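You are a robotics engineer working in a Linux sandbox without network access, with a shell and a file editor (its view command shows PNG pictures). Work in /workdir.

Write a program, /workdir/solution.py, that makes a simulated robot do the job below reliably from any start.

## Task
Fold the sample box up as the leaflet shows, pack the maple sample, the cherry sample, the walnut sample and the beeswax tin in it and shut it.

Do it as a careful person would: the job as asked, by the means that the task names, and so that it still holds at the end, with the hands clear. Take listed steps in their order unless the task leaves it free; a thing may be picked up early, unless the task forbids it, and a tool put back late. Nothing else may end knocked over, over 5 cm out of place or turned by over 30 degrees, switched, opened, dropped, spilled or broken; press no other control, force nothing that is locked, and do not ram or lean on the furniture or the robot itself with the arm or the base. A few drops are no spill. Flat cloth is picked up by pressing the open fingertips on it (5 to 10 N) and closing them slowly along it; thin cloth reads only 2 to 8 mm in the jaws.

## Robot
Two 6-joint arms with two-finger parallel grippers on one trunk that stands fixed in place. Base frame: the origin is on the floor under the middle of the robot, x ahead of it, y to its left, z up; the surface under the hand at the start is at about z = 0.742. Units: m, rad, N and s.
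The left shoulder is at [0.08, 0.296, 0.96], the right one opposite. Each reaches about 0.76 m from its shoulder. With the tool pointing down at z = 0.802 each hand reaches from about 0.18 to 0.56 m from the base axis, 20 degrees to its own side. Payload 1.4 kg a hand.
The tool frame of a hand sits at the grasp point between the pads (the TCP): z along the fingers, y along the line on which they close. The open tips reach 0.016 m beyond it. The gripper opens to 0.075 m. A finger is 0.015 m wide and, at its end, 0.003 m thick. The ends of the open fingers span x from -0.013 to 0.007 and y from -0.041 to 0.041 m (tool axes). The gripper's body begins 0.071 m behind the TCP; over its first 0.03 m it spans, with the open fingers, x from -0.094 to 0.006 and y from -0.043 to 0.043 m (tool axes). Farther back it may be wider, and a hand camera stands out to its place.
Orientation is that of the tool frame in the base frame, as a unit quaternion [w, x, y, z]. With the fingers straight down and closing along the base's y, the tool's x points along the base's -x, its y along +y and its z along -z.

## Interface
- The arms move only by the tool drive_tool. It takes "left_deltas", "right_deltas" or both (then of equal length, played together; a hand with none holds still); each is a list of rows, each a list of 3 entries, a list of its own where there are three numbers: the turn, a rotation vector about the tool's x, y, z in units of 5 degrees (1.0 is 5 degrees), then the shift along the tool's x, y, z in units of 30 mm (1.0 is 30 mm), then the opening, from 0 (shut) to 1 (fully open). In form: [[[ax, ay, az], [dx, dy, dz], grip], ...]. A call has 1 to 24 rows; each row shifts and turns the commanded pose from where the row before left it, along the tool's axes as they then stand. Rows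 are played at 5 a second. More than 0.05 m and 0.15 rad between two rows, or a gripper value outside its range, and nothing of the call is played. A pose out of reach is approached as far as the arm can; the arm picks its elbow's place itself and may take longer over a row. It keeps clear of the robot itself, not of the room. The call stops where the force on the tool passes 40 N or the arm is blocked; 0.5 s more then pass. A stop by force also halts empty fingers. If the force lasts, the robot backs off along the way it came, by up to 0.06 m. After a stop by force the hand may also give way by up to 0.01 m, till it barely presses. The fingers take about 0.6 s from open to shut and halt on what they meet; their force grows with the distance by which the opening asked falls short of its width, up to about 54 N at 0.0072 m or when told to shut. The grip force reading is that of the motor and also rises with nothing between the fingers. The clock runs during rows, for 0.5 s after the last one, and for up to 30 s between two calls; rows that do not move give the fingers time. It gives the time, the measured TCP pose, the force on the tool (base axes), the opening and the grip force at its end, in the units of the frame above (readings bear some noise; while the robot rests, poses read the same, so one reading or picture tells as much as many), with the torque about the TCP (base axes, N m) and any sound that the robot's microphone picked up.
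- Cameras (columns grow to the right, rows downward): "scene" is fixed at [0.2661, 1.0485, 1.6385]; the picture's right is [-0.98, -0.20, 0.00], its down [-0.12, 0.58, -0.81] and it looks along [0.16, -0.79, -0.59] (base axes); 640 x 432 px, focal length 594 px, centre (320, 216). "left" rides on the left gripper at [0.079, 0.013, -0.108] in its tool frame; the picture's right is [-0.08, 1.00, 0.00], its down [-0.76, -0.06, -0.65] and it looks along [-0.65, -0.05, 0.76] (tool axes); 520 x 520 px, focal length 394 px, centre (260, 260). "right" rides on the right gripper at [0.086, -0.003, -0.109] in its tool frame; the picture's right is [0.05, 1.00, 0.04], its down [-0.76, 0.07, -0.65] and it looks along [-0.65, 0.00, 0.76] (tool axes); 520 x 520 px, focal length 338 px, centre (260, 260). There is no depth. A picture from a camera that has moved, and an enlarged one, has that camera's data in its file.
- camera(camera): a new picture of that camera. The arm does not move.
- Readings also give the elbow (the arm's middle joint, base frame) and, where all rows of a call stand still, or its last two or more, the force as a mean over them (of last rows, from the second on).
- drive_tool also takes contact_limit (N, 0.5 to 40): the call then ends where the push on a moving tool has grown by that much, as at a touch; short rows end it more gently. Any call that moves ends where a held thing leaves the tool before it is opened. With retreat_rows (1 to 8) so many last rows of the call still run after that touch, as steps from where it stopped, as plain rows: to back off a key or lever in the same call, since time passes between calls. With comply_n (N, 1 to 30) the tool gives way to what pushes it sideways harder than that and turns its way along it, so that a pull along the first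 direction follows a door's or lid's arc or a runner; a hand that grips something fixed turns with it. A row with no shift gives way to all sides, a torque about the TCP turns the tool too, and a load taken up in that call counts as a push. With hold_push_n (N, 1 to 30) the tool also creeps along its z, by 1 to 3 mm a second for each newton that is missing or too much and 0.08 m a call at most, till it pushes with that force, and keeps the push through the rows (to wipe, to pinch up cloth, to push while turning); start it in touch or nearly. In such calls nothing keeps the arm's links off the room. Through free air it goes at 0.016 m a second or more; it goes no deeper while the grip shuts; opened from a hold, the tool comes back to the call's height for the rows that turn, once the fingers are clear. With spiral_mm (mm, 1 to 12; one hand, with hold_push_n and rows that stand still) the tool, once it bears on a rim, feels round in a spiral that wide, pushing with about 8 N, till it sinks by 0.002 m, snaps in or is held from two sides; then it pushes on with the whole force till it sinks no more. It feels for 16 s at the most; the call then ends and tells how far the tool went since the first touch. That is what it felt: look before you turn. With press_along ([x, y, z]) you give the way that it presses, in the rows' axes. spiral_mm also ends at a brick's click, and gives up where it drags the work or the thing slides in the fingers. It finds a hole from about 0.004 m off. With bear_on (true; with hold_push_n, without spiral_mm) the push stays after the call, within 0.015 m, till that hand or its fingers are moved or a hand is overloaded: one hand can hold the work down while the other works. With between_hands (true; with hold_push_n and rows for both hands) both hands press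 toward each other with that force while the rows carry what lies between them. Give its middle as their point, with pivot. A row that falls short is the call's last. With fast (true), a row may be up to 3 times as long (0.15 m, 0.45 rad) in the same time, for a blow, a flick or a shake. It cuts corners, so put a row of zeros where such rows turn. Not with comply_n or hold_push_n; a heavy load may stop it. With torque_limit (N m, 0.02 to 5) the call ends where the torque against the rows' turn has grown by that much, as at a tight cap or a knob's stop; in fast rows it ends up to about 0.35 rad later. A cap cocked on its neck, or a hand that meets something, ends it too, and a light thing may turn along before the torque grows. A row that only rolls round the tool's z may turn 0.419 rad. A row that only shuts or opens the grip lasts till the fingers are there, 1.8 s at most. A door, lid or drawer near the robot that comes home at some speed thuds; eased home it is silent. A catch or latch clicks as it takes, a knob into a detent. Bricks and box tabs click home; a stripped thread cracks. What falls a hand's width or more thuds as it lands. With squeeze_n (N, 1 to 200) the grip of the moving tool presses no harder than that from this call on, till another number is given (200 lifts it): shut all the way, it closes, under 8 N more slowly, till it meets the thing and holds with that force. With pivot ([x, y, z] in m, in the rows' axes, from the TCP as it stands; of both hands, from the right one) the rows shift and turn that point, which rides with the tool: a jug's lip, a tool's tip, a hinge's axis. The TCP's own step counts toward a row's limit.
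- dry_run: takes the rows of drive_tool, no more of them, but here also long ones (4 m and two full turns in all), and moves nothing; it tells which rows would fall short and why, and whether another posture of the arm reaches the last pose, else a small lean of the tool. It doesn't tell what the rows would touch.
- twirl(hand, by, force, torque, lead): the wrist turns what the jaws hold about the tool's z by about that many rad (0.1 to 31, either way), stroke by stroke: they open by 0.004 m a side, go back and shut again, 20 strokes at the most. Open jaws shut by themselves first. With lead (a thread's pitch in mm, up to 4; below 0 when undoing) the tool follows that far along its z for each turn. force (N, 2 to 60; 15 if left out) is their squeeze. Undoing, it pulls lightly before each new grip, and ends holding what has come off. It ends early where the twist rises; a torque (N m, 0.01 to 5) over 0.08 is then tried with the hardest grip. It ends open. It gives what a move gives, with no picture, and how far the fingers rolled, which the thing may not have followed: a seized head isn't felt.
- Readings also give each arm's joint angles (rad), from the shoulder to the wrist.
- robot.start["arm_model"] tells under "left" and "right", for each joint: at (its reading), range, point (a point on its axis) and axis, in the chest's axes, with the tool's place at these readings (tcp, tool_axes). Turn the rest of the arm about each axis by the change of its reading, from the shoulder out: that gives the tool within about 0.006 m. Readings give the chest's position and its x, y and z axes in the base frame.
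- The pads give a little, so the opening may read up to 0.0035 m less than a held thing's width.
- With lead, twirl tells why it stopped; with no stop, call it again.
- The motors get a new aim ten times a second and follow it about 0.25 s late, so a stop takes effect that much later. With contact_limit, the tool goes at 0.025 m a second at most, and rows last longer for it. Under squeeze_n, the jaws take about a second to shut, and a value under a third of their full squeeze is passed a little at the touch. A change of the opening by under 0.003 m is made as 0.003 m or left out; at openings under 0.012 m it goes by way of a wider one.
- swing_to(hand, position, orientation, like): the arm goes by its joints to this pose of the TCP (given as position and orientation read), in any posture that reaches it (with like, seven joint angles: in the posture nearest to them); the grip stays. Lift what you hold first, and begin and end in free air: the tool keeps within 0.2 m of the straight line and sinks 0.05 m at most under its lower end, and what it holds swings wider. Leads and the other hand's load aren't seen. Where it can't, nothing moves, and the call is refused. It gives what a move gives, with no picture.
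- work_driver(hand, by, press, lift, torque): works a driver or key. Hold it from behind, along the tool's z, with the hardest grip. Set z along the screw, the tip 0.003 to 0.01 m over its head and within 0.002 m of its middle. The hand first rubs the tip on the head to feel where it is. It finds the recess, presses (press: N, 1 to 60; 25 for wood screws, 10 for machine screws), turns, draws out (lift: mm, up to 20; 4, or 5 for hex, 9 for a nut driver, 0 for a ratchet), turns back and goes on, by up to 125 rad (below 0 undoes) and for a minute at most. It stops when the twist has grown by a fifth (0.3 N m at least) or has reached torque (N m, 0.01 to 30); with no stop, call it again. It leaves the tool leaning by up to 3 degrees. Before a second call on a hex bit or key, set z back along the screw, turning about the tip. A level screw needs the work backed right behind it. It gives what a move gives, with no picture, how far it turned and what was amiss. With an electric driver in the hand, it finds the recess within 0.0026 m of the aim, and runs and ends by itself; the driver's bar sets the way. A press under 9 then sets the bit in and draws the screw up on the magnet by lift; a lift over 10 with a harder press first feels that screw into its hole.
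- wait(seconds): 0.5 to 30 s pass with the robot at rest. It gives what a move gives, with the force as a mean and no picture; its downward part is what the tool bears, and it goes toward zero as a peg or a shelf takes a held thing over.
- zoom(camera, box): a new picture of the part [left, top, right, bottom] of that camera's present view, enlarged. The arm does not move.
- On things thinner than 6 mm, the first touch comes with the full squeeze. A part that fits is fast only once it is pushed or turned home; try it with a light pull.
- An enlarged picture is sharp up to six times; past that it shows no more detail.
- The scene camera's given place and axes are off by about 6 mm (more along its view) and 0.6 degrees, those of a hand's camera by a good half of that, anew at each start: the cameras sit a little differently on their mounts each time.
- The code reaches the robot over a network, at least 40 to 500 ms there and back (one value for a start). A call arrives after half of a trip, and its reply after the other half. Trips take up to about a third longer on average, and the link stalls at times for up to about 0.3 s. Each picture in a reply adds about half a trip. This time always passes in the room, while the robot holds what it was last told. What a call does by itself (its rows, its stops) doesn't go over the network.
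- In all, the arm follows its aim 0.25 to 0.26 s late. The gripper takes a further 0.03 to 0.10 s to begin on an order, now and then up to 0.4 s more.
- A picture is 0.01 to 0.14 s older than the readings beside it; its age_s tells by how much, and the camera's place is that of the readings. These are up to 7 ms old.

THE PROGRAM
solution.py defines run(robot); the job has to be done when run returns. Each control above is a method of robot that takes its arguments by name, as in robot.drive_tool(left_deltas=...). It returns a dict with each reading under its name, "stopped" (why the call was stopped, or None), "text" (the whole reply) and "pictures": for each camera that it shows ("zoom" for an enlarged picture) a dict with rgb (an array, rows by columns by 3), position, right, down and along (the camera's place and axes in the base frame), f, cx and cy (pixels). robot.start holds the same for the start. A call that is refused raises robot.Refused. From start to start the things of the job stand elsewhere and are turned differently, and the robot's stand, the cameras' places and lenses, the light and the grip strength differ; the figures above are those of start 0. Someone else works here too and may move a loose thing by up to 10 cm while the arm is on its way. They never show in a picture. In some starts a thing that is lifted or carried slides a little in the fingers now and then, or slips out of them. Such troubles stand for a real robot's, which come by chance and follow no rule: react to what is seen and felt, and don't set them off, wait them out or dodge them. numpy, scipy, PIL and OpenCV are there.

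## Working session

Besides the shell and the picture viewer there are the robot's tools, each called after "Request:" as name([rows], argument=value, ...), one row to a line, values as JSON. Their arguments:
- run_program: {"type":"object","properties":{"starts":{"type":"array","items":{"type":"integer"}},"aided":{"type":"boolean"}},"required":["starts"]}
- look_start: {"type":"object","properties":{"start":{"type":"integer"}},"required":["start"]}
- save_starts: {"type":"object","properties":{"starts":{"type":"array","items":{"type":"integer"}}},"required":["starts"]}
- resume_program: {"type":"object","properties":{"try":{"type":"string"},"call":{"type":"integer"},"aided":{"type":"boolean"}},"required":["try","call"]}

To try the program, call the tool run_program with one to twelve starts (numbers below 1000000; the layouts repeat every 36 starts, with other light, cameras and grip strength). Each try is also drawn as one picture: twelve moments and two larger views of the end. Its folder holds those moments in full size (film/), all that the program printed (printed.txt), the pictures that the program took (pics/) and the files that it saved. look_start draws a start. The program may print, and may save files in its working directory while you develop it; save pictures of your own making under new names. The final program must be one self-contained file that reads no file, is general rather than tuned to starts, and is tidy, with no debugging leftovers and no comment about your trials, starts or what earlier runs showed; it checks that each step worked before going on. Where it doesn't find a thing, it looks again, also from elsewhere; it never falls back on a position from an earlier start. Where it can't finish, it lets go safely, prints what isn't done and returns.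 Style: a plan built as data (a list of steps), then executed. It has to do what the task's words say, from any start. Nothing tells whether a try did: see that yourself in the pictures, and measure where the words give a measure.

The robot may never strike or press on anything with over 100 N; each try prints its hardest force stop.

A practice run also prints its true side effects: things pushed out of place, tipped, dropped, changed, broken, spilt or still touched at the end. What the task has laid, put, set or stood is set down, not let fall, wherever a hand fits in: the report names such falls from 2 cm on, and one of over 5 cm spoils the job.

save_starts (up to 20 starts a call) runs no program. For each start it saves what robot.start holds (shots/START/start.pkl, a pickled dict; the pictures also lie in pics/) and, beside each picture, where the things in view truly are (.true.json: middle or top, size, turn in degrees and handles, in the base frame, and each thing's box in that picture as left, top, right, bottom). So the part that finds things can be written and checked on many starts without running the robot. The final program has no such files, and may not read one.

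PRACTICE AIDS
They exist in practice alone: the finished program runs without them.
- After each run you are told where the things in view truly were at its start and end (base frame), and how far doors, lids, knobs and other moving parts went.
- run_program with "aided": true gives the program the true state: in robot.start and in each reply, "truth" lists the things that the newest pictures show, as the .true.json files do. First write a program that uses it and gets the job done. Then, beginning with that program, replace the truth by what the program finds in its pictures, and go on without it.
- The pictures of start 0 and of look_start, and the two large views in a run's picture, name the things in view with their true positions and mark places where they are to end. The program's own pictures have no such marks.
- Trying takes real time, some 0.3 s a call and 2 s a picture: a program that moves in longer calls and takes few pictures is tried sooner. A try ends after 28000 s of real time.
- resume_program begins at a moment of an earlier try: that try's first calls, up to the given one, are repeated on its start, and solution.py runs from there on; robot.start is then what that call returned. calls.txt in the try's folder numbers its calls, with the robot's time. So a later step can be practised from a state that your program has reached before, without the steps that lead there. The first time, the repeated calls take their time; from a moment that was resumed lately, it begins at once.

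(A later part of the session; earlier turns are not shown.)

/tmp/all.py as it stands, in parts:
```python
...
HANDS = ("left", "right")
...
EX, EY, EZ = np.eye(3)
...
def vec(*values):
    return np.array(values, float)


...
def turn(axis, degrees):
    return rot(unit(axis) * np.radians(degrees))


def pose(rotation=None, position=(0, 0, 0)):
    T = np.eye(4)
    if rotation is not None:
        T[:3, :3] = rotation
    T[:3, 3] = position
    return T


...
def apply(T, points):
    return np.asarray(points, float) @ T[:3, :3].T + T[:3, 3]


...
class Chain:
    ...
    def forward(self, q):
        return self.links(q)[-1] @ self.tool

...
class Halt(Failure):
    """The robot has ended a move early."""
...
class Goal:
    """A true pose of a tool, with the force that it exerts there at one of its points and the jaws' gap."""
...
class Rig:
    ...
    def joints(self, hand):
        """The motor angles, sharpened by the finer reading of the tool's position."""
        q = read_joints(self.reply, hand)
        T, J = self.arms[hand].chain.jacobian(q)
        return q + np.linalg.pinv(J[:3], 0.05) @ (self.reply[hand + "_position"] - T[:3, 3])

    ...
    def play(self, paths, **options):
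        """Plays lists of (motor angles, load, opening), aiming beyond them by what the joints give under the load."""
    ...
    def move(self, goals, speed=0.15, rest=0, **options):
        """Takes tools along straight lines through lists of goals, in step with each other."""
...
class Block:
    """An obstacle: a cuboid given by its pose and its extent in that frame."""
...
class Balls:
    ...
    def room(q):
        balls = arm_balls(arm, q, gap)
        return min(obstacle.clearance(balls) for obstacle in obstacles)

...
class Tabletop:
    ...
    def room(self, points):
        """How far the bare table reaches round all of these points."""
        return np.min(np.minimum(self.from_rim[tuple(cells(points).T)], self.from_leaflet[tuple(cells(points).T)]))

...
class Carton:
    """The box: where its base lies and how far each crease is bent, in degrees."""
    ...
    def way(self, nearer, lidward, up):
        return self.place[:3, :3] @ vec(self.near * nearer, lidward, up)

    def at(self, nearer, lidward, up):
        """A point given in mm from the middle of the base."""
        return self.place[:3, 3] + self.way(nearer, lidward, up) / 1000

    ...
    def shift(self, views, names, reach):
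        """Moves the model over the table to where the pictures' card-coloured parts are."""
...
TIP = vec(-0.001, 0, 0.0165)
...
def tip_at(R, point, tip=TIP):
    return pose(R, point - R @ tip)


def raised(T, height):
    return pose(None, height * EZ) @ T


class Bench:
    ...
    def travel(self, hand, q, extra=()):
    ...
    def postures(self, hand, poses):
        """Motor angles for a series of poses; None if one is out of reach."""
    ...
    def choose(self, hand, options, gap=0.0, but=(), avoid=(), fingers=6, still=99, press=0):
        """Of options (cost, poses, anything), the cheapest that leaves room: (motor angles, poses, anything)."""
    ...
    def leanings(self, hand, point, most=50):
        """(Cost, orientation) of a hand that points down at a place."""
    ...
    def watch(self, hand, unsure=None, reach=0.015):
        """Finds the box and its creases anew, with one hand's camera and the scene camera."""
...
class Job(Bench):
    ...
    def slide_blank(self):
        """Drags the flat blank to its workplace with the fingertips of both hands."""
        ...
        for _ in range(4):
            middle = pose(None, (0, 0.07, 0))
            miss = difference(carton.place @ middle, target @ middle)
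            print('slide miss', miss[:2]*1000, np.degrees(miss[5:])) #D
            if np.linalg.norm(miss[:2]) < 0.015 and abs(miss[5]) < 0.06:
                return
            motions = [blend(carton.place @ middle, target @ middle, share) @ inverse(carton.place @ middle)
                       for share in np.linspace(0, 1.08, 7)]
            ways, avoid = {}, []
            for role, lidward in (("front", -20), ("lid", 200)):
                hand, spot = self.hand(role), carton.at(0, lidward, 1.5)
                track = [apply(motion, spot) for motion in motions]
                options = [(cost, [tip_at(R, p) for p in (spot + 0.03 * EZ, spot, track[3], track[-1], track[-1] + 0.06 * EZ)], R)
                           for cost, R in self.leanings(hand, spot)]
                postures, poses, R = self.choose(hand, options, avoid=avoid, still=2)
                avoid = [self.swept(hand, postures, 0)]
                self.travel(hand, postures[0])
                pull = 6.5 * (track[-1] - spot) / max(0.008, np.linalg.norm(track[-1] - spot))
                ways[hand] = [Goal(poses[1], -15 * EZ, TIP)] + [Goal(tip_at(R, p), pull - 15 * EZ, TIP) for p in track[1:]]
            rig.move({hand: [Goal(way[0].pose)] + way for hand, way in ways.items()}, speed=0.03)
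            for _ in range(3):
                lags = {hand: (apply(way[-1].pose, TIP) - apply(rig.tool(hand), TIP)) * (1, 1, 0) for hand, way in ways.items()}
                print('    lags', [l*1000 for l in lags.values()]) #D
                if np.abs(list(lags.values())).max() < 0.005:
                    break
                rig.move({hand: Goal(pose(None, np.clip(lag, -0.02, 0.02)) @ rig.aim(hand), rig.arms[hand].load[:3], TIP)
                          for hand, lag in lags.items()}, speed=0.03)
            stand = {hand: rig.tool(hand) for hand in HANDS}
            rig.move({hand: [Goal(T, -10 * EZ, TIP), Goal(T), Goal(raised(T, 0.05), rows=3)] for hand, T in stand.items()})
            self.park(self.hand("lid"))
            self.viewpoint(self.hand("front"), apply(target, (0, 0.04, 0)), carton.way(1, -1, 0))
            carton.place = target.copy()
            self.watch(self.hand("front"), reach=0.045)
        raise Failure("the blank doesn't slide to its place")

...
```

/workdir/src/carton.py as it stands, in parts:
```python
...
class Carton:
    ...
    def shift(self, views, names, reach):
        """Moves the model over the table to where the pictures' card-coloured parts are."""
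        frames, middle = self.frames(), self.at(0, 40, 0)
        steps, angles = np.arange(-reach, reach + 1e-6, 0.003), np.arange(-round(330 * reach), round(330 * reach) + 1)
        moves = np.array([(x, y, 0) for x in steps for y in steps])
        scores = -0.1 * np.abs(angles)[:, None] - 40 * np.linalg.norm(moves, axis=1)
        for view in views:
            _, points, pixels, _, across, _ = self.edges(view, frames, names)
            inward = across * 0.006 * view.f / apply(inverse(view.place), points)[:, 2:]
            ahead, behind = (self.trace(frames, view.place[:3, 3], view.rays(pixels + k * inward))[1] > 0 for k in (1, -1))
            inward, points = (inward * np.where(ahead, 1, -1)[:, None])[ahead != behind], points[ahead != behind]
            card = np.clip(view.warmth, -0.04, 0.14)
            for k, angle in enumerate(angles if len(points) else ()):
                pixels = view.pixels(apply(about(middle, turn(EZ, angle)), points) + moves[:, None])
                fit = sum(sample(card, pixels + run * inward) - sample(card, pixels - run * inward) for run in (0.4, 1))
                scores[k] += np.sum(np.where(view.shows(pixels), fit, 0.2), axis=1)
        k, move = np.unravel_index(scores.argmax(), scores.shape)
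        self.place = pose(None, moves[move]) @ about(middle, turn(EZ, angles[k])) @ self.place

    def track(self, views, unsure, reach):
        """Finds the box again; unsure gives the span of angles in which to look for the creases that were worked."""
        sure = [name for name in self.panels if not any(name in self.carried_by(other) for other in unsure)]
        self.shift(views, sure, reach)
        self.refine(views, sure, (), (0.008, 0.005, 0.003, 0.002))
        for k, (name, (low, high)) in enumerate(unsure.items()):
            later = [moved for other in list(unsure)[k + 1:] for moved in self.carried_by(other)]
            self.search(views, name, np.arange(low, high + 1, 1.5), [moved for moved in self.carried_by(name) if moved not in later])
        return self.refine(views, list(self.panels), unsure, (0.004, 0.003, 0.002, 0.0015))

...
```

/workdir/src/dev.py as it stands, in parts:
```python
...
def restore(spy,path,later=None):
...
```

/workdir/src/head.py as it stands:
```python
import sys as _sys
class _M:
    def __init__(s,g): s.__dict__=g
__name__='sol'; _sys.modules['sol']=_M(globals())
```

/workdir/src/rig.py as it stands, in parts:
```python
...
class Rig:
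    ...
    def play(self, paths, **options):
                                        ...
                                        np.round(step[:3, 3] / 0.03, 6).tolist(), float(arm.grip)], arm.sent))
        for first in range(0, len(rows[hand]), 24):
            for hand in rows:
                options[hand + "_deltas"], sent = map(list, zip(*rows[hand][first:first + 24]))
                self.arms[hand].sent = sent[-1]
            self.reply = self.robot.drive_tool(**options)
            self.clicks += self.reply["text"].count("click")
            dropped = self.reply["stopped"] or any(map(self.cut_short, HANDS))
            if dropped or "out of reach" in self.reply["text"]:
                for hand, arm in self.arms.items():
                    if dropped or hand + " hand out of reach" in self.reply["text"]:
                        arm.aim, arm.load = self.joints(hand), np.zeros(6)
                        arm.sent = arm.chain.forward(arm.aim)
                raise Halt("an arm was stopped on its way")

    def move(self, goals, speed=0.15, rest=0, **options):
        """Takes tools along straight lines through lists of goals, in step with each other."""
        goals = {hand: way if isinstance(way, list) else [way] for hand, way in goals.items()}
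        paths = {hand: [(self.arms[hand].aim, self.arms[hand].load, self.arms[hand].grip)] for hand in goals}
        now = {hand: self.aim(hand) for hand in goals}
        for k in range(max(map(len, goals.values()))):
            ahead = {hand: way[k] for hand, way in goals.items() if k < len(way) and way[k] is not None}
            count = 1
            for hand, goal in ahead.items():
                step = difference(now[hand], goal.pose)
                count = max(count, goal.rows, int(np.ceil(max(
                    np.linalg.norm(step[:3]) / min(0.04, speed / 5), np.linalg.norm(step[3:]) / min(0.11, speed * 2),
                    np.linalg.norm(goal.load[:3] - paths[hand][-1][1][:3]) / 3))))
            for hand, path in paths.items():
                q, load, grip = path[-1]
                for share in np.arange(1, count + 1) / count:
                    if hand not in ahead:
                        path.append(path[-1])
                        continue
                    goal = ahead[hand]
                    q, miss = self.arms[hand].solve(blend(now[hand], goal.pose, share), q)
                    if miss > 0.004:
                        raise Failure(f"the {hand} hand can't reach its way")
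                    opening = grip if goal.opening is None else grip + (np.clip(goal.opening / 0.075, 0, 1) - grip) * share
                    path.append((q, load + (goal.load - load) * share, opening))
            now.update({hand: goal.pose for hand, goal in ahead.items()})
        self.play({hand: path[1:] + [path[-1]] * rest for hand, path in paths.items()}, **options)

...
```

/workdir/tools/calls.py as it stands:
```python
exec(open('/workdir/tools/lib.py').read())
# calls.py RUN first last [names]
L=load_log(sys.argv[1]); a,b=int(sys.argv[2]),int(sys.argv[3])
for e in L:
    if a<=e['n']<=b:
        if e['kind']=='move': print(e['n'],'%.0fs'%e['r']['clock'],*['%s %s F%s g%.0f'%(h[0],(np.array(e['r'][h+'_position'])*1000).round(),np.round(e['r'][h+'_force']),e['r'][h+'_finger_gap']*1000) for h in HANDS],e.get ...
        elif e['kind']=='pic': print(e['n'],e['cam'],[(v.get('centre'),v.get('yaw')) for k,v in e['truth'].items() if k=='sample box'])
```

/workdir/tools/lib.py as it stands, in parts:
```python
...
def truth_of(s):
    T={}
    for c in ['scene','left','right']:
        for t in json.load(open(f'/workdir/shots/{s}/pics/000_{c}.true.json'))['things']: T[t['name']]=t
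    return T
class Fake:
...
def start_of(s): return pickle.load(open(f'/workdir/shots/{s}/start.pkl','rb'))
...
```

View /workdir/runs/074_start39/film.png

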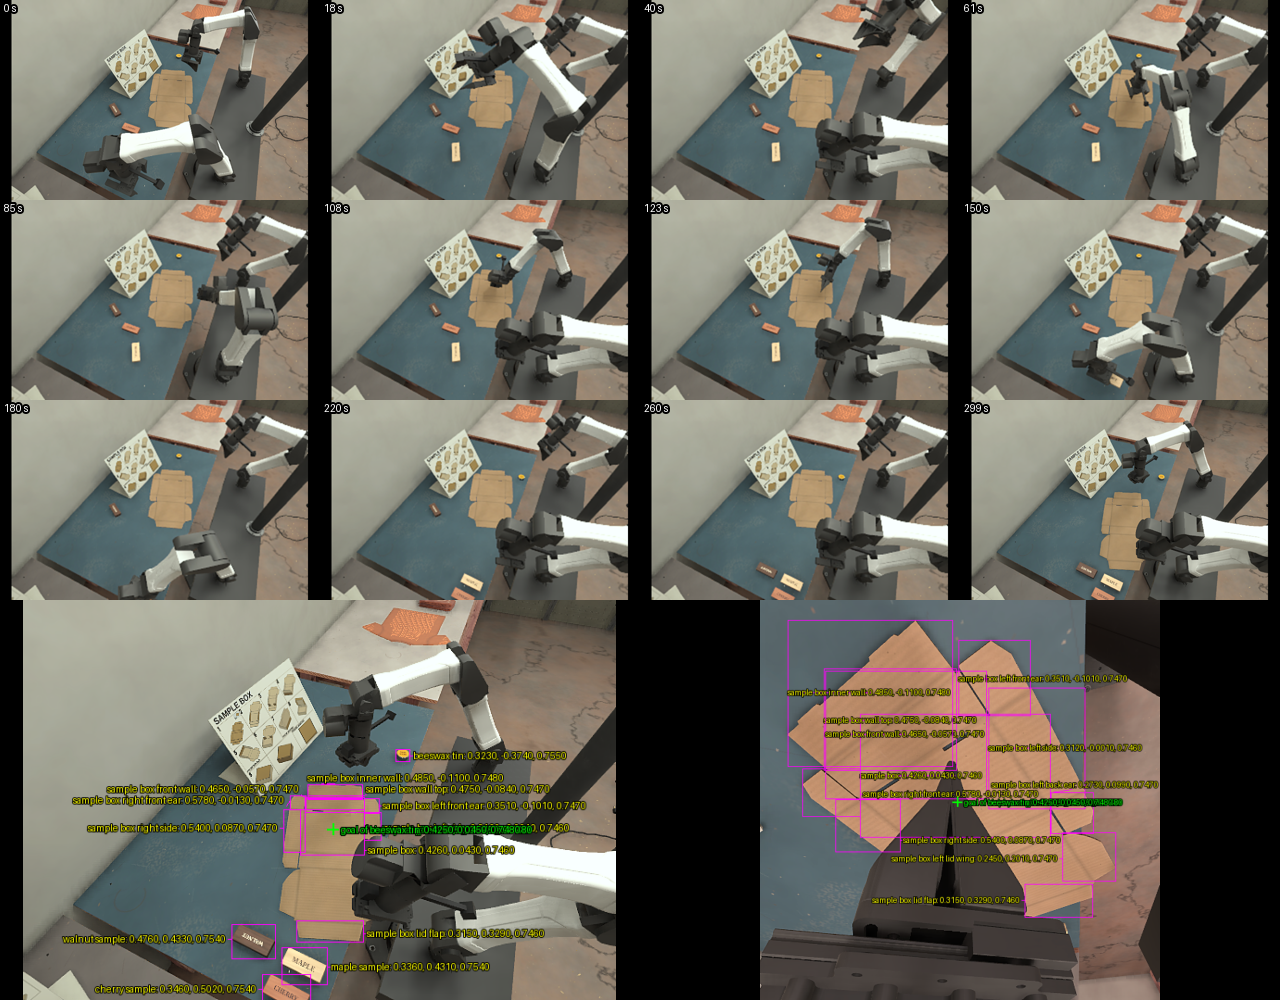

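```bash
cd /workdir && cat > tools/ed.py <<'E'
def sub(f,a,b):
    f='/workdir/src/%s.py'%f; s=open(f).read(); assert s.count(a)==1,(f,a,s.count(a)); open(f,'w').write(s.replace(a,b))
def cut(f,a,b,new):
    """Replaces from a up to (not including) b; b None = end of file."""
    f='/workdir/src/%s.py'%f; s=open(f).read(); assert s.count(a)==1,(f,a,s.count(a)); i=s.index(a); j=len(s) if b is None else s.index(b,i+1); open(f,'w').write(s[:i]+new+s[j:])
E
python3 - <<'E'
exec(open('tools/ed.py').read())
sub('carton','''        steps, angles = np.arange(-reach, reach + 1e-6, 0.003), np.arange(-round(330 * reach), round(330 * reach) + 1)
''','''        step = max(0.003, reach / 15)
        steps = step * np.arange(-round(reach / step), round(reach / step) + 1)
        angles = 333 * steps
''')
sub('carton','inward = across * 0.006 * view.f','inward = across * 2 * step * view.f')
sub('carton','''        self.shift(views, sure, reach)
''','''        self.shift(views, sure, reach)
        if reach > 0.05:
            self.shift(views, sure, 0.021)
''')
E
cat > exp/a1.py <<'E'
def main(spy):
    job=restore(spy,'074/s1')
    try: steps(job,2,3)
    except Failure: job.watch('right',reach=0.13)
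E
./mk a1
```

```text
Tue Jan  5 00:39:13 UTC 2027
```

Request:
resume_program(try="074_start39", call=109, aided=true)

```text
start 39: the program ran to its end; ended at 301 s after 17 calls; force stops 0; side effects: none; picture: runs/075_start39/film.png
truly, at the start (base frame, m): sample box middle [0.487, -0.193, 0.746], turned 19.0 degrees; maple sample middle [0.481, 0.333, 0.754], turned 123.0 degrees; sample box inside top [0.486, -0.191, 0.748], turned 19.0 degrees; cherry sample middle [0.578, 0.221, 0.754], turned -177.0 degrees; walnut sample middle [0.741, 0.145, 0.754], turned -32.0 degrees; beeswax tin middle [0.567, -0.548, 0.755], turned 15.0 degrees; sample box left side middle [0.371, -0.233, 0.746], turned to 0.0 degrees (shut 90.0, open 0.0); sample box left front ear middle [0.406, -0.335, 0.746], turned to -0.0 degrees (shut 90.0, open 0.0); sample box left back ear middle [0.336, -0.132, 0.746], turned to 0.0 degrees (shut 90.0, open 0.0); sample box front wall middle [0.522, -0.295, 0.746], turned to -0.0 degrees (shut 90.0, open 0.0); sample box back wall middle [0.452, -0.092, 0.746], turned to -0.0 degrees (shut 90.0, open 0.0); sample box wall top middle [0.531, -0.322, 0.746], turned to -0.0 degrees (shut 90.0, open 0.0); sample box left lid wing middle [0.312, -0.029, 0.746], turned to 0.0 degrees (shut 90.0, open 0.0); sample box inner wall middle [0.54, -0.349, 0.746], turned to -0.0 degrees (shut 90.0, open 0.0); sample box lid middle [0.418, 0.005, 0.746], turned to 0.0 degrees (shut 90.0, open 0.0); sample box right side middle [0.602, -0.153, 0.746], turned to 0.0 degrees (shut 90.0, open 0.0)
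truly, at the end (base frame, m): sample box middle [0.402, 0.104, 0.748], turned 27.0 degrees; maple sample middle [0.336, 0.431, 0.754], turned -180.0 degrees; sample box inside top [0.401, 0.105, 0.749], turned 27.0 degrees; cherry sample middle [0.346, 0.501, 0.754], turned 180.0 degrees; walnut sample middle [0.474, 0.433, 0.754], turned 1.0 degrees; beeswax tin middle [0.322, -0.375, 0.755], turned 16.0 degrees; sample box left front ear middle [0.343, -0.048, 0.747], turned to 1.1 degrees (shut 90.0, open 0.0); sample box inner wall middle [0.478, -0.042, 0.747], turned to 0.8 degrees (shut 90.0, open 0.0); sample box wall top middle [0.465, -0.017, 0.746], turned to 1.0 degrees (shut 90.0, open 0.0); sample box front wall middle [0.452, 0.009, 0.746], turned to 0.9 degrees (shut 90.0, open 0.0); sample box lid flap middle [0.261, 0.376, 0.766], turned to 0.6 degrees (shut 90.0, open 0.0); sample box left side middle [0.294, 0.048, 0.748], turned to 0.1 degrees (shut 90.0, open 0.0); sample box left lid wing middle [0.205, 0.241, 0.758], turned to 0.7 degrees (shut 90.0, open 0.0); sample box lid middle [0.306, 0.29, 0.757], turned to 2.3 degrees (shut 90.0, open 0.0); sample box right front ear middle [0.56, 0.065, 0.747], turned to 1.0 degrees (shut 90.0, open 0.0); sample box right lid wing middle [0.404, 0.344, 0.758], turned to 0.1 degrees (shut 90.0, open 0.0)
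truly, parts that move: sample box left side turns from 90 (shut) to 0 (open) degrees: 0 at the start, 0 to 0.1 on the way, 0.1 at the end; sample box left front ear turns from 90 (shut) to 0 (open) degrees: -0 at the start, -0 to 1.1 on the way, 1.1 at the end; sample box left back ear turns from 90 (shut) to 0 (open) degrees: 0 at the start, 0 to 0 on the way, 0 at the end; sample box front wall turns from 90 (shut) to 0 (open) degrees: -0 at the start, -0 to 0.9 on the way, 0.9 at the end; sample box back wall turns from 90 (shut) to 0 (open) degrees: -0 at the start, -0 to 0.8 on the way, 0.8 at the end; sample box wall top turns from 90 (shut) to 0 (open) degrees: -0 at the start, -0 to 1 on the way, 1 at the end; sample box left lid wing turns from 90 (shut) to 0 (open) degrees: 0 at the start, 0 to 0.7 on the way, 0.7 at the end; sample box inner wall turns from 90 (shut) to 0 (open) degrees: -0 at the start, -0 to 0.8 on the way, 0.8 at the end
43. -123.   -1.] tilt 1
  [126] watch  fit 551/620 moved [-47. 119.] 11.9 err [-4. -4. -1.] tilt 1
```

```bash
cd /workdir && ./out 20 200; python3 tools/calls.py last 109 125
```

```text
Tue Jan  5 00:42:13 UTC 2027
/workdir/runs/075_start39
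STEP 2 bring the blank within reach
slide miss [-58.6 127.2] [-19.]
   choose right cost 1 room 1.00 z [   0.    0. -100.] q [11. 58. 62. 60. 89.  1.] min q3 62
   choose left cost 40 room 0.69 z [ 25.6 -72.2 -64.3] q [ 26.  38. 119. -22.  56.  39.] min q3 119
    lags [array([-9.9,  1.2, -0. ]), array([10.1, -3.5,  0. ])]
    lags [array([-9.3,  0.6, -0. ]), array([ 9.5, -4.1,  0. ])]
    lags [array([-8.7,  0.8, -0. ]), array([ 9.4, -3.7,  0. ])]
   choose right cost 14 room 1.00 z [   0.    0. -100.] q [ 33.  33.  73.  73.  89. -30.] min q3 73
  [124] watch  fit 49/664 moved [45. 51.] 15.4 err [  43. -123.   -1.] tilt 1
  [126] watch  fit 551/620 moved [-47. 119.] 11.9 err [-4. -4. -1.] tilt 1
110 260s l [ 206.  344. 1004.] F[ 1.  1. -0.] g58 r [ 206. -345. 1004.] F[ 1.  1. -1.] g65  box [0.487, -0.193, 0.746] 19.0 tilt 0
111 262s l [ 206.  344. 1004.] F[-1.  1. -1.] g0 r [ 206. -345. 1004.] F[ 1.  1. -0.] g65  box [0.487, -0.193, 0.746] 19.0 tilt 0
112 264s l [ 206.  344. 1004.] F[-1.  1. -1.] g0 r [ 205. -344. 1005.] F[ 0. -0. -1.] g0  box [0.487, -0.193, 0.746] 19.0 tilt 0
113 267s l [ 206.  344. 1004.] F[-1.  1. -1.] g0 r [ 495. -209.  794.] F[-3. -0. -1.] g0  box [0.487, -0.193, 0.746] 19.0 tilt 0
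114 274s l [410.   3. 804.] F[-2.  1.  2.] g0 r [ 495. -209.  794.] F[-3. -0. -0.] g0  box [0.487, -0.193, 0.746] 19.0 tilt 0
115 280s l [394.  78. 762.] F[ 2. -6. 14.] g0 r [ 457. -151.  762.] F[ 5. -7. 15.] g0  box [0.461, -0.156, 0.746] 16.0 tilt 0
116 284s l [384. 155. 760.] F[ 3. -5. 12.] g0 r [406. -77. 764.] F[ 5. -6. 16.] g0  box [0.423, -0.106, 0.746] 10.0 tilt 0
117 286s l [385. 155. 759.] F[-4. -0. 18.] g0 r [405. -76. 764.] F[10. -5. 13.] g0  box [0.423, -0.106, 0.746] 10.0 tilt 0
118 287s l [386. 154. 758.] F[-5.  3. 23.] g0 r [404. -77. 764.] F[ 8. -7. 13.] g0  box [0.423, -0.106, 0.746] 10.0 tilt 0
119 288s l [386. 152. 757.] F[-7.  3. 24.] g0 r [399. -72. 764.] F[ 8. -6. 13.] g0  box [0.423, -0.106, 0.746] 10.0 tilt 0
120 291s l [388. 154. 808.] F[ 4. -1. -4.] g0 r [400. -77. 812.] F[ 2.  1. -1.] g0  box [0.423, -0.103, 0.775] 10.0 tilt 10
121 294s l [ 205.  345. 1003.] F[ 1. -1.  1.] g0 r [400. -77. 812.] F[ 0.  1. -1.] g0 lid=2.3 box [0.402, 0.104, 0.748] 27.0 tilt 1
122 297s l [ 205.  345. 1003.] F[ 0. -0.  1.] g0 r [ 389. -109.  927.] F[ 1.  1. -0.] g0 lid=2.3 box [0.402, 0.104, 0.748] 27.0 tilt 1
123 right [([0.402, 0.104, 0.748], 27.0)]
124 scene [([0.402, 0.104, 0.748], 27.0)]
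125 right [([0.402, 0.104, 0.748], 27.0)]
```

```bash
cd /workdir && python3 - <<'E'
exec(open('tools/ed.py').read())
cut('fold','''            ways, avoid = {}, []
''','''            rig.move({hand: [Goal(way[0].pose)] + way''','''            ways = {}
            for role, lidwards in (("front", (-60, -105)), ("lid", (200, 260, 305))):
                hand, options = self.hand(role), []
                for nearer, lidward in itertools.product((0, 65), lidwards):
                    track = [apply(motion, carton.at(nearer, lidward, 1.5)) for motion in motions]
                    points = (track[0] + 0.03 * EZ, *track[::3], track[-1] + 0.06 * EZ)
                    options += [(2 * cost + nearer / 30, [tip_at(R, point) for point in points], (R, track))
                                for cost, R in self.leanings(hand, track[3], 30)]
                postures, poses, (R, track) = self.choose(hand, options, still=2)
                self.travel(hand, postures[0])
                pull = 5 * (track[-1] - track[0]) / max(0.008, np.linalg.norm(track[-1] - track[0]))
                ways[hand] = [Goal(poses[1], -11 * EZ, TIP)] + [Goal(tip_at(R, p), pull - 11 * EZ, TIP) for p in track[1:]]
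''')
sub('fold','Goal(T, -10 * EZ, TIP), Goal(T), Goal(raised(T, 0.05)','Goal(T, -7 * EZ, TIP), Goal(T), Goal(raised(T, 0.05)')
sub('fold','reach=0.045','reach=0.12')
E
cat > /tmp/a.py <<'E'
exec(open('tools/lib.py').read())
class Stop(Exception): pass
for s in range(36):
    T=truth_of(s)['sample box']; job=Job(Fake(start_of(s))); job.table=T['centre'][2]-.0015; job.carton=Carton(pose(turn(EZ,T['yaw']),T['centre']))
    job.tabletop=Block(np.eye(4),(.72,-.5,0),(1,.4,1.1)); job.tabletop.room=lambda p:1
    job.park=job.set_gap=job.travel=lambda *a:0
    def mv(*a,**k): raise Stop
    job.rig.move=mv; out=[]; _p=print; print=lambda *a,**k: out.append(a); t=time.time()
    try: job.slide_blank()
    except Stop: pass
    except Failure as e: out.append(('   choose',e,'','',vec(0,0,0),'','',''))
    print=_p; print(s,T['centre'][:2],T['yaw'],'%.0fs'%(time.time()-t),*['%s %s lean %.0f %s;'%(a[1],a[2],np.degrees(np.arccos(min(1,-a[4][2]/100))),a[7]) for a in out if 'choose' in a[0]])
E
python3 /tmp/a.py
```

```text
0 [0.548, -0.035] 151.0 3s left cost 18 room 1.00 lean 10 min q3 65; right cost 0 room 1.00 lean 0 min q3 81;
1 [0.441, 0.011] 159.0 0s left cost 2 room 1.00 lean 0 min q3 81; right cost 0 room 1.00 lean 0 min q3 85;
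2 [0.441, -0.019] -159.0 0s left cost 0 room 1.00 lean 0 min q3 78; right cost 2 room 1.00 lean 0 min q3 82;
3 [0.487, -0.193] 19.0 0s right cost 2 room 1.00 lean 0 min q3 86; left cost 0 room 1.00 lean 0 min q3 72;
4 [0.48, -0.012] -163.0 0s left cost 1 room 1.00 lean 0 min q3 62; right cost 2 room 1.00 lean 0 min q3 72;
5 [0.446, -0.059] -162.0 0s left cost 0 room 1.00 lean 0 min q3 64; right cost 2 room 1.00 lean 0 min q3 86;
6 [0.48, 0.038] -165.0 0s left cost 0 room 1.00 lean 0 min q3 71; right cost 2 room 1.00 lean 0 min q3 69;
7 [0.484, 0.225] 144.0 0s left cost 2 room 1.00 lean 0 min q3 80; right cost 0 room 1.00 lean 0 min q3 76;
8 [0.418, -0.047] 19.0 0s right cost 0 room 1.00 lean 0 min q3 71; left cost 0 room 1.00 lean 0 min q3 85;
9 [0.469, 0.008] 172.0 0s left cost 2 room 1.00 lean 0 min q3 73; right cost 0 room 1.00 lean 0 min q3 82;
10 [0.428, -0.24] -13.0 0s right cost 0 room 1.00 lean 0 min q3 85; left cost 2 room 1.00 lean 0 min q3 65;
11 [0.358, 0.007] 160.0 0s left cost 0 room 1.00 lean 0 min q3 82; right cost 0 room 1.00 lean 0 min q3 82;
12 [0.47, 0.077] -169.0 0s left cost 0 room 1.00 lean 0 min q3 68; right cost 2 room 1.00 lean 0 min q3 73;
13 [0.386, 0.07] -169.0 0s left cost 0 room 1.00 lean 0 min q3 86; right cost 0 room 1.00 lean 0 min q3 80;
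14 [0.443, 0.086] -164.0 0s left cost 0 room 1.00 lean 0 min q3 82; right cost 2 room 1.00 lean 0 min q3 75;
15 [0.42, 0.067] 148.0 0s left cost 0 room 1.00 lean 0 min q3 68; right cost 0 room 1.00 lean 0 min q3 85;
16 [0.481, 0.138] -178.0 0s left cost 0 room 1.00 lean 0 min q3 68; right cost 2 room 1.00 lean 0 min q3 67;
17 [0.458, -0.133] 12.0 0s right cost 0 room 1.00 lean 0 min q3 71; left cost 0 room 1.00 lean 0 min q3 69;
18 [0.407, 0.1] -147.0 1s left cost 0 room 1.00 lean 0 min q3 85; right cost 5 room 1.00 lean 0 min q3 65;
19 [0.365, -0.087] 173.0 0s left cost 0 room 1.00 lean 0 min q3 71; right cost 0 room 1.00 lean 0 min q3 84;
20 [0.436, 0.103] 167.0 0s left cost 0 room 1.00 lean 0 min q3 76; right cost 0 room 1.00 lean 0 min q3 84;
21 [0.48, 0.195] -175.0 0s left cost 0 room 1.00 lean 0 min q3 74; right cost 2 room 1.00 lean 0 min q3 71;
22 [0.416, -0.013] 171.0 0s left cost 0 room 1.00 lean 0 min q3 69; right cost 0 room 1.00 lean 0 min q3 85;
23 [0.413, 0.062] -172.0 0s left cost 0 room 1.00 lean 0 min q3 86; right cost 0 room 1.00 lean 0 min q3 75;
24 [0.335, 0.054] -165.0 0s left cost 0 room 1.00 lean 0 min q3 84; right cost 0 room 1.00 lean 0 min q3 86;
25 [0.422, 0.059] 162.0 0s left cost 0 room 1.00 lean 0 min q3 71; right cost 0 room 1.00 lean 0 min q3 84;
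26 [0.355, 0.128] 156.0 0s left cost 0 room 1.00 lean 0 min q3 84; right cost 0 room 1.00 lean 0 min q3 83;
27 [0.387, 0.259] -176.0 0s left cost 0 room 1.00 lean 0 min q3 84; right cost 0 room 1.00 lean 0 min q3 68;
28 [0.515, 0.024] 142.0 1s left cost 8 room 1.00 lean 0 min q3 66; right cost 0 room 1.00 lean 0 min q3 86;
29 [0.495, -0.092] -13.0 1s right cost 0 room 1.00 lean 0 min q3 71; left cost 5 room 1.00 lean 0 min q3 66;
30 [0.374, 0.158] 160.0 0s left cost 0 room 1.00 lean 0 min q3 86; right cost 0 room 1.00 lean 0 min q3 86;
31 [0.47, -0.13] 155.0 2s left cost 16 room 1.00 lean 10 min q3 62; right cost 0 room 1.00 lean 0 min q3 84;
32 [0.388, -0.053] 6.0 0s right cost 0 room 1.00 lean 0 min q3 86; left cost 0 room 1.00 lean 0 min q3 85;
33 [0.4, 0.123] -161.0 0s left cost 0 room 1.00 lean 0 min q3 85; right cost 2 room 1.00 lean 0 min q3 80;
34 [0.446, 0.095] 166.0 0s left cost 0 room 1.00 lean 0 min q3 70; right cost 0 room 1.00 lean 0 min q3 84;
35 [0.337, 0.087] -172.0 0s left cost 0 room 1.00 lean 0 min q3 85; right cost 0 room 1.00 lean 0 min q3 86;
```

```bash
cd /workdir && python3 - <<'E'
exec(open('tools/ed.py').read())
sub('fold','for cost, R in self.leanings(hand, track[3], 30)]','for cost, R in self.leanings(hand, track[3], 30) if self.tabletop.room(np.array(track)) > 0.015]')
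E
cat > exp/a1.py <<'E'
def main(spy):
    job=restore(spy,'074/s1'); steps(job,2)
E
./mk a1
```

```text
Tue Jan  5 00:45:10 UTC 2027
```

Request:
resume_program(try="074_start39", call=109, aided=true)

```text
start 39: the program ran to its end; ended at 526 s after 101 calls; force stops 0; side effects: sample box is still touched; picture: runs/076_start39/film.png
truly, at the start (base frame, m): sample box middle [0.487, -0.193, 0.746], turned 19.0 degrees; maple sample middle [0.481, 0.333, 0.754], turned 123.0 degrees; sample box inside top [0.486, -0.191, 0.748], turned 19.0 degrees; cherry sample middle [0.578, 0.221, 0.754], turned -177.0 degrees; walnut sample middle [0.741, 0.145, 0.754], turned -32.0 degrees; beeswax tin middle [0.567, -0.548, 0.755], turned 15.0 degrees; sample box left side middle [0.371, -0.233, 0.746], turned to 0.0 degrees (shut 90.0, open 0.0); sample box left front ear middle [0.406, -0.335, 0.746], turned to -0.0 degrees (shut 90.0, open 0.0); sample box left back ear middle [0.336, -0.132, 0.746], turned to 0.0 degrees (shut 90.0, open 0.0); sample box front wall middle [0.522, -0.295, 0.746], turned to -0.0 degrees (shut 90.0, open 0.0); sample box back wall middle [0.452, -0.092, 0.746], turned to -0.0 degrees (shut 90.0, open 0.0); sample box wall top middle [0.531, -0.322, 0.746], turned to -0.0 degrees (shut 90.0, open 0.0); sample box left lid wing middle [0.312, -0.029, 0.746], turned to 0.0 degrees (shut 90.0, open 0.0); sample box inner wall middle [0.54, -0.349, 0.746], turned to -0.0 degrees (shut 90.0, open 0.0); sample box lid middle [0.418, 0.005, 0.746], turned to 0.0 degrees (shut 90.0, open 0.0); sample box right side middle [0.602, -0.153, 0.746], turned to 0.0 degrees (shut 90.0, open 0.0)
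truly, at the end (base frame, m): sample box middle [0.514, -0.041, 0.746], turned 25.0 degrees; maple sample middle [0.336, 0.431, 0.754], turned -180.0 degrees; sample box inside top [0.514, -0.04, 0.748], turned 25.0 degrees; cherry sample middle [0.346, 0.501, 0.754], turned 180.0 degrees; walnut sample middle [0.474, 0.433, 0.754], turned 1.0 degrees; beeswax tin middle [0.322, -0.375, 0.755], turned 16.0 degrees; sample box back wall middle [0.469, 0.056, 0.746], turned to 0.0 degrees (shut 90.0, open 0.0); sample box left side middle [0.403, -0.092, 0.749], turned to 5.4 degrees (shut 90.0, open 0.0); sample box left front ear middle [0.449, -0.19, 0.749], turned to 0.3 degrees (shut 90.0, open 0.0); sample box left back ear middle [0.359, 0.005, 0.749], turned to 0.3 degrees (shut 90.0, open 0.0); sample box right back ear middle [0.58, 0.107, 0.746], turned to 0.0 degrees (shut 90.0, open 0.0); sample box lid middle [0.427, 0.149, 0.746], turned to -0.0 degrees (shut 90.0, open 0.0); sample box right side middle [0.625, 0.01, 0.746], turned to 0.0 degrees (shut 90.0, open 0.0); sample box front wall middle [0.559, -0.139, 0.746], turned to 0.0 degrees (shut 90.0, open 0.0); sample box left lid wing middle [0.324, 0.105, 0.746], turned to 0.0 degrees (shut 90.0, open 0.0); sample box right lid wing middle [0.527, 0.199, 0.746], turned to 0.0 degrees (shut 90.0, open 0.0)
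truly, parts that move: sample box left side turns from 90 (shut) to 0 (open) degrees: 0 at the start, -0.1 to 7.6 on the way, 5.4 at the end; sample box left front ear turns from 90 (shut) to 0 (open) degrees: -0 at the start, -0 to 0.3 on the way, 0.3 at the end; sample box left back ear turns from 90 (shut) to 0 (open) degrees: 0 at the start, 0 to 0.3 on the way, 0.3 at the end; sample box front wall turns from 90 (shut) to 0 (open) degrees: -0 at the start, -0 to 0.1 on the way, 0 at the end; sample box back wall turns from 90 (shut) to 0 (open) degrees: -0 at the start, -0 to -0 on the way, 0 at the end; sample box wall top turns from 90 (shut) to 0 (open) degrees: -0 at the start, -0 to -0 on the way, -0 at the end; sample box left lid wing turns from 90 (shut) to 0 (open) degrees: 0 at the start, 0 to 0 on the way, 0 at the end; sample box inner wall turns from 90 (shut) to 0 (open) degrees: -0 at the start, -0 to -0 on the way, -0 at the end
n fold
    raise Failure(f"the {name} doesn't stay up")
sol.Failure: the near side doesn't stay up
```

```bash
cd /workdir && ./out 150 200
```

```text
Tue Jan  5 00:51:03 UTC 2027
/workdir/runs/076_start39
STEP 2 bring the blank within reach
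slide miss [-58.6 127.2] [-19.]
   choose right cost 2 room 1.00 z [   0.    0. -100.] q [  5.  45.  87.  49.  89. -11.] min q3 87
   choose left cost 0 room 1.00 z [   0.    0. -100.] q [36. 50. 76. 51. 89.  6.] min q3 76
    lags [array([-6.3, -8.3, -0. ]), array([ 5.2, -4.2,  0. ])]
    lags [array([-5.4, -8.3, -0. ]), array([ 5.1, -4.8,  0. ])]
    lags [array([-4.6, -7.4, -0. ]), array([ 4.6, -4.9,  0. ])]
   choose right cost 14 room 1.00 z [   0.    0. -100.] q [ 33.  33.  73.  73.  89. -30.] min q3 73
  [124] watch  fit 568/599 moved [ 6. -9.] 4.5 err [-7.  1.  1.] tilt 0
slide miss [-0.2  9.4] [-4.5]
   choose right cost 0 room 1.00 z [   0.    0. -100.] q [24. 45. 85. 50. 89. -0.] min q3 84
   choose left cost 0 room 1.00 z [   0.    0. -100.] q [29. 41. 92. 43. 89. -2.] min q3 88
    lags [array([-2.4, -1.7, -0. ]), array([ 2.1, -3.2,  0. ])]
   choose right cost 14 room 1.00 z [   0.    0. -100.] q [ 34.  31.  77.  72.  89. -15.] min q3 77
  [132] watch  fit 545/583 moved [ 4. -2.] 2.1 err [-6. -1.  1.] tilt 0
slide miss [-1.8  2.2] [-2.1]
CHECKPOINT s2 call 132 clock 315.8
   (67 s)  box [0.41, -0.071, 0.746] 2.0 tilt 0
STEP 3 measure the arms against the blank
s [0. 1. 0.] [-0.2  0.2 -0. ]; candidates 172
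l [ 1. -0. -0.] [-0.4  0.  -0.2]; l [-1.  2.  0.] [-0.1  0.   0.1]; l [-1.  0.  1.] [-0.1  0.2  0.3]; l [-4. -0. -1.] [-0.3  0.5 -0.3]; l [-1. -0.  0.] [-0.  -0.1  0.2]; l [-0. -2.  1.] [-0.2  0.4 -0.
r [-0.  0. -0.] [-0.   0.   0.2]; r [-0.  1. -0.] [ 0.  -0.   0.2]; r [-2.  2. -0.] [ 0.1  0.  -0. ]; r [-2. -3.  3.] [-0.4  0.1  0. ]; r [-1. -0.  1.] [ 0.2 -0.2  0.3]; r [1. 0. 0.] [0.1 0.2 0.2]; r 
   (67 s)  box [0.41, -0.071, 0.746] 2.0 tilt 0
STEP 4 fold up the near side
   choose right cost 0 room 1.00 z [   0.    0. -100.] q [ 45.  20. 117.  43.  89. -47.] min q3 82
   choose left cost 37 room 0.90 z [ -8.1 -76.2 -64.3] q [ 21.  57.  74.  27.  41. -10.] min q3 72
  [169] watch  fit 231/236 moved [0. 1.] 0.0 err [-6.  0.  3.] tilt 0
    down r aim [ 86.5 -40.    1.5] is [ 89.4 -41.1  -0.4] F [ 3.1 -1.7 10.9] push [  0.   -0.1 -11.3] g70.1
   [173] stopped in row 19 (right hand): the held thing left the tool; the commanded pose is now the measured one
     pry slipped
  [177] watch ns=9(7.6)[62/62] fit 289/303 moved [ 3. -1.] 1.0 err [-6.  1.  3.] tilt 0
    60 r aim [123.4 -40.   29.4] is [ 87.4 -30.8  28.8] F [ 5.2 -3.6  0.1] push [ 2.4 -0.1  4.9] g44.9
  [181] peak: ls=6.1 box [0.431, -0.063, 0.746] 7.0 tilt 0
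  [185] watch ns=7(6.1)[70/71] nfe=-4(0.1)[14/14] nbe=0(0.1)[23/23] fit 324/337 moved [18.  7.] 3.6 err [-6. -1.  3.] tilt 0
    down r aim [ 86.5 -40.    1.5] is [ 78.7 -34.6   4.3] F [-0.2  0.6 17.5] push [  0.2  -0.4 -11.5] g69.6
  [192] watch ns=5(5.5)[52/59] nfe=-4(0.2)[9/9] fit 306/326 moved [16.  4.] 3.3 err [-7. -1.  3.] tilt 0
    down r aim [ 86.5 -40.    1.5] is [ 78.5 -36.    4. ] F [-0.   0.2 16. ] push [  0.3  -0.3 -11.3] g69.6
  [198] watch ns=5(5.3)[47/51] nfe=-4(0.2)[6/13] fit 344/364 moved [25.  8.] 5.7 err [-6. -0.  3.] tilt 0
    down r aim [ 86.5 -40.    1.5] is [ 77.9 -35.9   4.6] F [ 0.8  0.5 16. ] push [  0.2  -0.4 -12. ] g69.6
  [204] watch ns=4(5.3)[47/54] nfe=-4(0.3)[4/4] fit 358/373 moved [25.  9.] 5.8 err [-7. -1.  3.] tilt 0
    down r aim [ 86.5 -40.    1.5] is [ 76.3 -36.4   5. ] F [-3.7  1.4 13.5] push [  0.4  -0.3 -12. ] g69.6
  [210] watch ns=5(5.4)[48/55] nfe=-4(0.3)[4/4] fit 355/377 moved [17.  3.] 3.2 err [-6. -1.  3.] tilt 0
Traceback (most recent call last):
  File "solution.py", line 2051, in run
    try: main(spy)
         ~~~~^^^^^
  File "solution.py", line 2087, in main
    job=restore(spy,'074/s1'); steps(job,2)
                               ~~~~~^^^^^^^
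  File "solution.py", line 2085, in steps
    t=time.time(); print('STEP',k,words); action(job,*args); checkpoint(job,'s%d'%k); print('   (%.0f s)'%(time.time()-t),angles(job.rig.robot))
                                          ~~~~~~^^^^^^^^^^^
  File "solution.py", line 1687, in fold
    raise Failure(f"the {name} doesn't stay up")
sol.Failure: the near side doesn't stay up
```

```bash
cd /workdir && python3 - <<'E'
exec(open('tools/ed.py').read())
cut('rig','''            if dropped or "out of reach" in''','''    def move(self''','''            if dropped or "out of reach" in self.reply["text"]:
                resting = {hand: [(arm.aim, share * arm.load, arm.grip) for share in (0.3, 0.6, 0.8, 1)]
                           for hand, arm in self.arms.items() if hand not in paths and arm.load.any()}
                for hand in HANDS:
                    if dropped or hand + " hand out of reach" in self.reply["text"]:
                        self.forget_command(hand)
                if dropped and resting:
                    self.play(resting)
                raise Halt("an arm was stopped on its way")

    def forget_command(self, hand):
        arm = self.arms[hand]
        arm.aim, arm.load = self.joints(hand), np.zeros(6)
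        arm.sent = arm.chain.forward(arm.aim)

''')
E
cat > exp/a1.py <<'E'
def main(spy):
    job=restore(spy,'076/s3'); steps(job,4)
E
./mk a1; grep CHECK runs/076*/printed.txt | sed 's/.*CHECK//'
```

```text
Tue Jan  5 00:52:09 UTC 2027
POINT s2 call 132 clock 315.8
POINT s3 call 164 clock 399.8
```

Request:
resume_program(try="076_start39", call=164, aided=true)

```text
start 39: the program ran to its end; ended at 558 s after 87 calls; force stops 0; side effects: sample box is still touched; picture: runs/077_start39/film.png
truly, at the start (base frame, m): sample box middle [0.487, -0.193, 0.746], turned 19.0 degrees; maple sample middle [0.481, 0.333, 0.754], turned 123.0 degrees; sample box inside top [0.486, -0.191, 0.748], turned 19.0 degrees; cherry sample middle [0.578, 0.221, 0.754], turned -177.0 degrees; walnut sample middle [0.741, 0.145, 0.754], turned -32.0 degrees; beeswax tin middle [0.567, -0.548, 0.755], turned 15.0 degrees; sample box left side middle [0.371, -0.233, 0.746], turned to 0.0 degrees (shut 90.0, open 0.0); sample box left front ear middle [0.406, -0.335, 0.746], turned to -0.0 degrees (shut 90.0, open 0.0); sample box left back ear middle [0.336, -0.132, 0.746], turned to 0.0 degrees (shut 90.0, open 0.0); sample box front wall middle [0.522, -0.295, 0.746], turned to -0.0 degrees (shut 90.0, open 0.0); sample box back wall middle [0.452, -0.092, 0.746], turned to -0.0 degrees (shut 90.0, open 0.0); sample box wall top middle [0.531, -0.322, 0.746], turned to -0.0 degrees (shut 90.0, open 0.0); sample box left lid wing middle [0.312, -0.029, 0.746], turned to 0.0 degrees (shut 90.0, open 0.0); sample box inner wall middle [0.54, -0.349, 0.746], turned to -0.0 degrees (shut 90.0, open 0.0); sample box lid middle [0.418, 0.005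, 0.746], turned to 0.0 degrees (shut 90.0, open 0.0); sample box right side middle [0.602, -0.153, 0.746], turned to 0.0 degrees (shut 90.0, open 0.0)
truly, at the end (base frame, m): sample box middle [0.429, -0.077, 0.746], turned 11.0 degrees; maple sample middle [0.336, 0.431, 0.754], turned -180.0 degrees; sample box inside top [0.429, -0.076, 0.748], turned 11.0 degrees; cherry sample middle [0.346, 0.501, 0.754], turned 180.0 degrees; walnut sample middle [0.474, 0.433, 0.754], turned 1.0 degrees; beeswax tin middle [0.322, -0.375, 0.755], turned 16.0 degrees; sample box right back ear middle [0.528, 0.051, 0.747], turned to 0.5 degrees (shut 90.0, open 0.0); sample box back wall middle [0.408, 0.028, 0.746], turned to 0.0 degrees (shut 90.0, open 0.0); sample box left side middle [0.314, -0.101, 0.761], turned to 34.3 degrees (shut 90.0, open 0.0); sample box right side middle [0.549, -0.053, 0.746], turned to 0.1 degrees (shut 90.0, open 0.0); sample box left front ear middle [0.335, -0.206, 0.761], turned to -0.6 degrees (shut 90.0, open 0.0); sample box right lid wing middle [0.497, 0.153, 0.746], turned to 0.0 degrees (shut 90.0, open 0.0); sample box lid middle [0.388, 0.128, 0.746], turned to -0.0 degrees (shut 90.0, open 0.0); sample box front wall middle [0.45, -0.183, 0.746], turned to 0.0 degrees (shut 90.0, open 0.0); sample box left back ear middle [0.293, 0.004, 0.761], turned to -0.6 degrees (shut 90.0, open 0.0); sample box wall top middle [0.456, -0.211, 0.746], turned to -0.0 degrees (shut 90.0, open 0.0)
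truly, parts that move: sample box left side turns from 90 (shut) to 0 (open) degrees: 0 at the start, 0 to 125.1 on the way, 34.3 at the end; sample box left front ear turns from 90 (shut) to 0 (open) degrees: -0 at the start, -1.1 to -0 on the way, -0.6 at the end; sample box left back ear turns from 90 (shut) to 0 (open) degrees: 0 at the start, -1.1 to 0 on the way, -0.6 at the end; sample box front wall turns from 90 (shut) to 0 (open) degrees: -0 at the start, -0 to -0 on the way, 0 at the end; sample box back wall turns from 90 (shut) to 0 (open) degrees: -0 at the start, -0 to 0.3 on the way, 0 at the end; sample box wall top turns from 90 (shut) to 0 (open) degrees: -0 at the start, -0 to -0 on the way, -0 at the end; sample box left lid wing turns from 90 (shut) to 0 (open) degrees: 0 at the start, 0 to 0 on the way, 0 at the end; sample box inner wall turns from 90 (shut) to 0 (open) degrees: -0 at the start, -0 to -0 on the way, -0 at the end
n fold
    raise Failure(f"the {name} doesn't stay up")
sol.Failure: the near side doesn't stay up
```

```bash
cd /workdir && ./out 150 200
```

```text
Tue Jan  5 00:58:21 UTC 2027
/workdir/runs/077_start39
STEP 4 fold up the near side
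   choose right cost 0 room 1.00 z [   0.    0. -100.] q [ 45.  20. 117.  43.  89. -47.] min q3 82
   choose left cost 37 room 0.90 z [ -8.1 -76.2 -64.3] q [ 21.  57.  74.  27.  41. -10.] min q3 72
  [169] watch  fit 233/237 moved [0. 1.] -0.0 err [-6.  0.  3.] tilt 0
    down r aim [ 86.5 -40.    1.5] is [ 89.7 -40.2  -0.4] F [ 1.6 -1.6  8.9] push [ -0.1  -0.2 -11.8] g70.1
   [173] stopped in row 21 (right hand): the held thing left the tool; the commanded pose is now the measured one
     pry slipped
  [178] watch ns=12(10.4)[60/64] fit 291/304 moved [0. 0.] 0.2 err [-6.  0.  3.] tilt 0
    60 r aim [123.6 -40.   29.4] is [127.  -50.9  18.1] F [ 4.8 -0.8 -3.2] push [-2.5  2.  10. ] g45.6
  [187] peak: ls=115.7 box [0.42, -0.076, 0.746] 7.0 tilt 0
  [191] watch ns=65(65.9)[56/76] nfe=1(-0.2)[4/4] nbe=0(-0.2)[15/17] fit 257/288 moved [10. -3.] 4.9 err [-6.  2.  3.] tilt 0
  [205] peak: ls=56.5 box [0.424, -0.076, 0.746] 9.0 tilt 0
  [209] watch ns=46(47.1)[59/79] nfe=0(-0.2)[8/9] nbe=-2(-0.2)[24/27] fit 283/318 moved [ 4. -2.] 1.6 err [-6.  0.  3.] tilt 0
    60 r aim [123.2 -40.   29.4] is [137.9 -44.5  23. ] F [ 6.3 -0.   1.4] push [-4.7  0.4  5.7] g46.3
  [219] peak: ls=125.1 box [0.427, -0.077, 0.746] 10.0 tilt 0
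  [223] watch ns=68(68.9)[59/79] nfe=-1(-1.1)[8/8] nbe=-1(-1.1)[14/16] fit 270/303 moved [ 3. -0.] 1.6 err [-5.  1.  3.] tilt 0
  [239] peak: ls=38.2 box [0.429, -0.078, 0.746] 11.0 tilt 0
  [243] watch ns=36(36.8)[53/55] nfe=-4(-0.7)[8/12] nbe=-1(-0.7)[23/27] fit 287/307 moved [ 2. -1.] 0.9 err [-5.  0.  3.] tilt 0
    60 r aim [123.5 -40.   29.4] is [ 83.7 -34.5  26. ] F [ 0.   0.8 -0.5] push [3.4 0.6 7.3] g46.8
  [247] peak: ls=34.3 box [0.429, -0.077, 0.746] 11.0 tilt 0
  [251] watch ns=34(34.3)[77/79] nfe=-3(-0.6)[13/13] nbe=-1(-0.6)[24/27] fit 319/335 moved [-1.  1.] 0.0 err [-6.  1.  3.] tilt 0
Traceback (most recent call last):
  File "solution.py", line 2059, in run
    try: main(spy)
         ~~~~^^^^^
  File "solution.py", line 2095, in main
    job=restore(spy,'076/s3'); steps(job,4)
                               ~~~~~^^^^^^^
  File "solution.py", line 2093, in steps
    t=time.time(); print('STEP',k,words); action(job,*args); checkpoint(job,'s%d'%k); print('   (%.0f s)'%(time.time()-t),angles(job.rig.robot))
                                          ~~~~~~^^^^^^^^^^^
  File "solution.py", line 1695, in fold
    raise Failure(f"the {name} doesn't stay up")
sol.Failure: the near side doesn't stay up
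```

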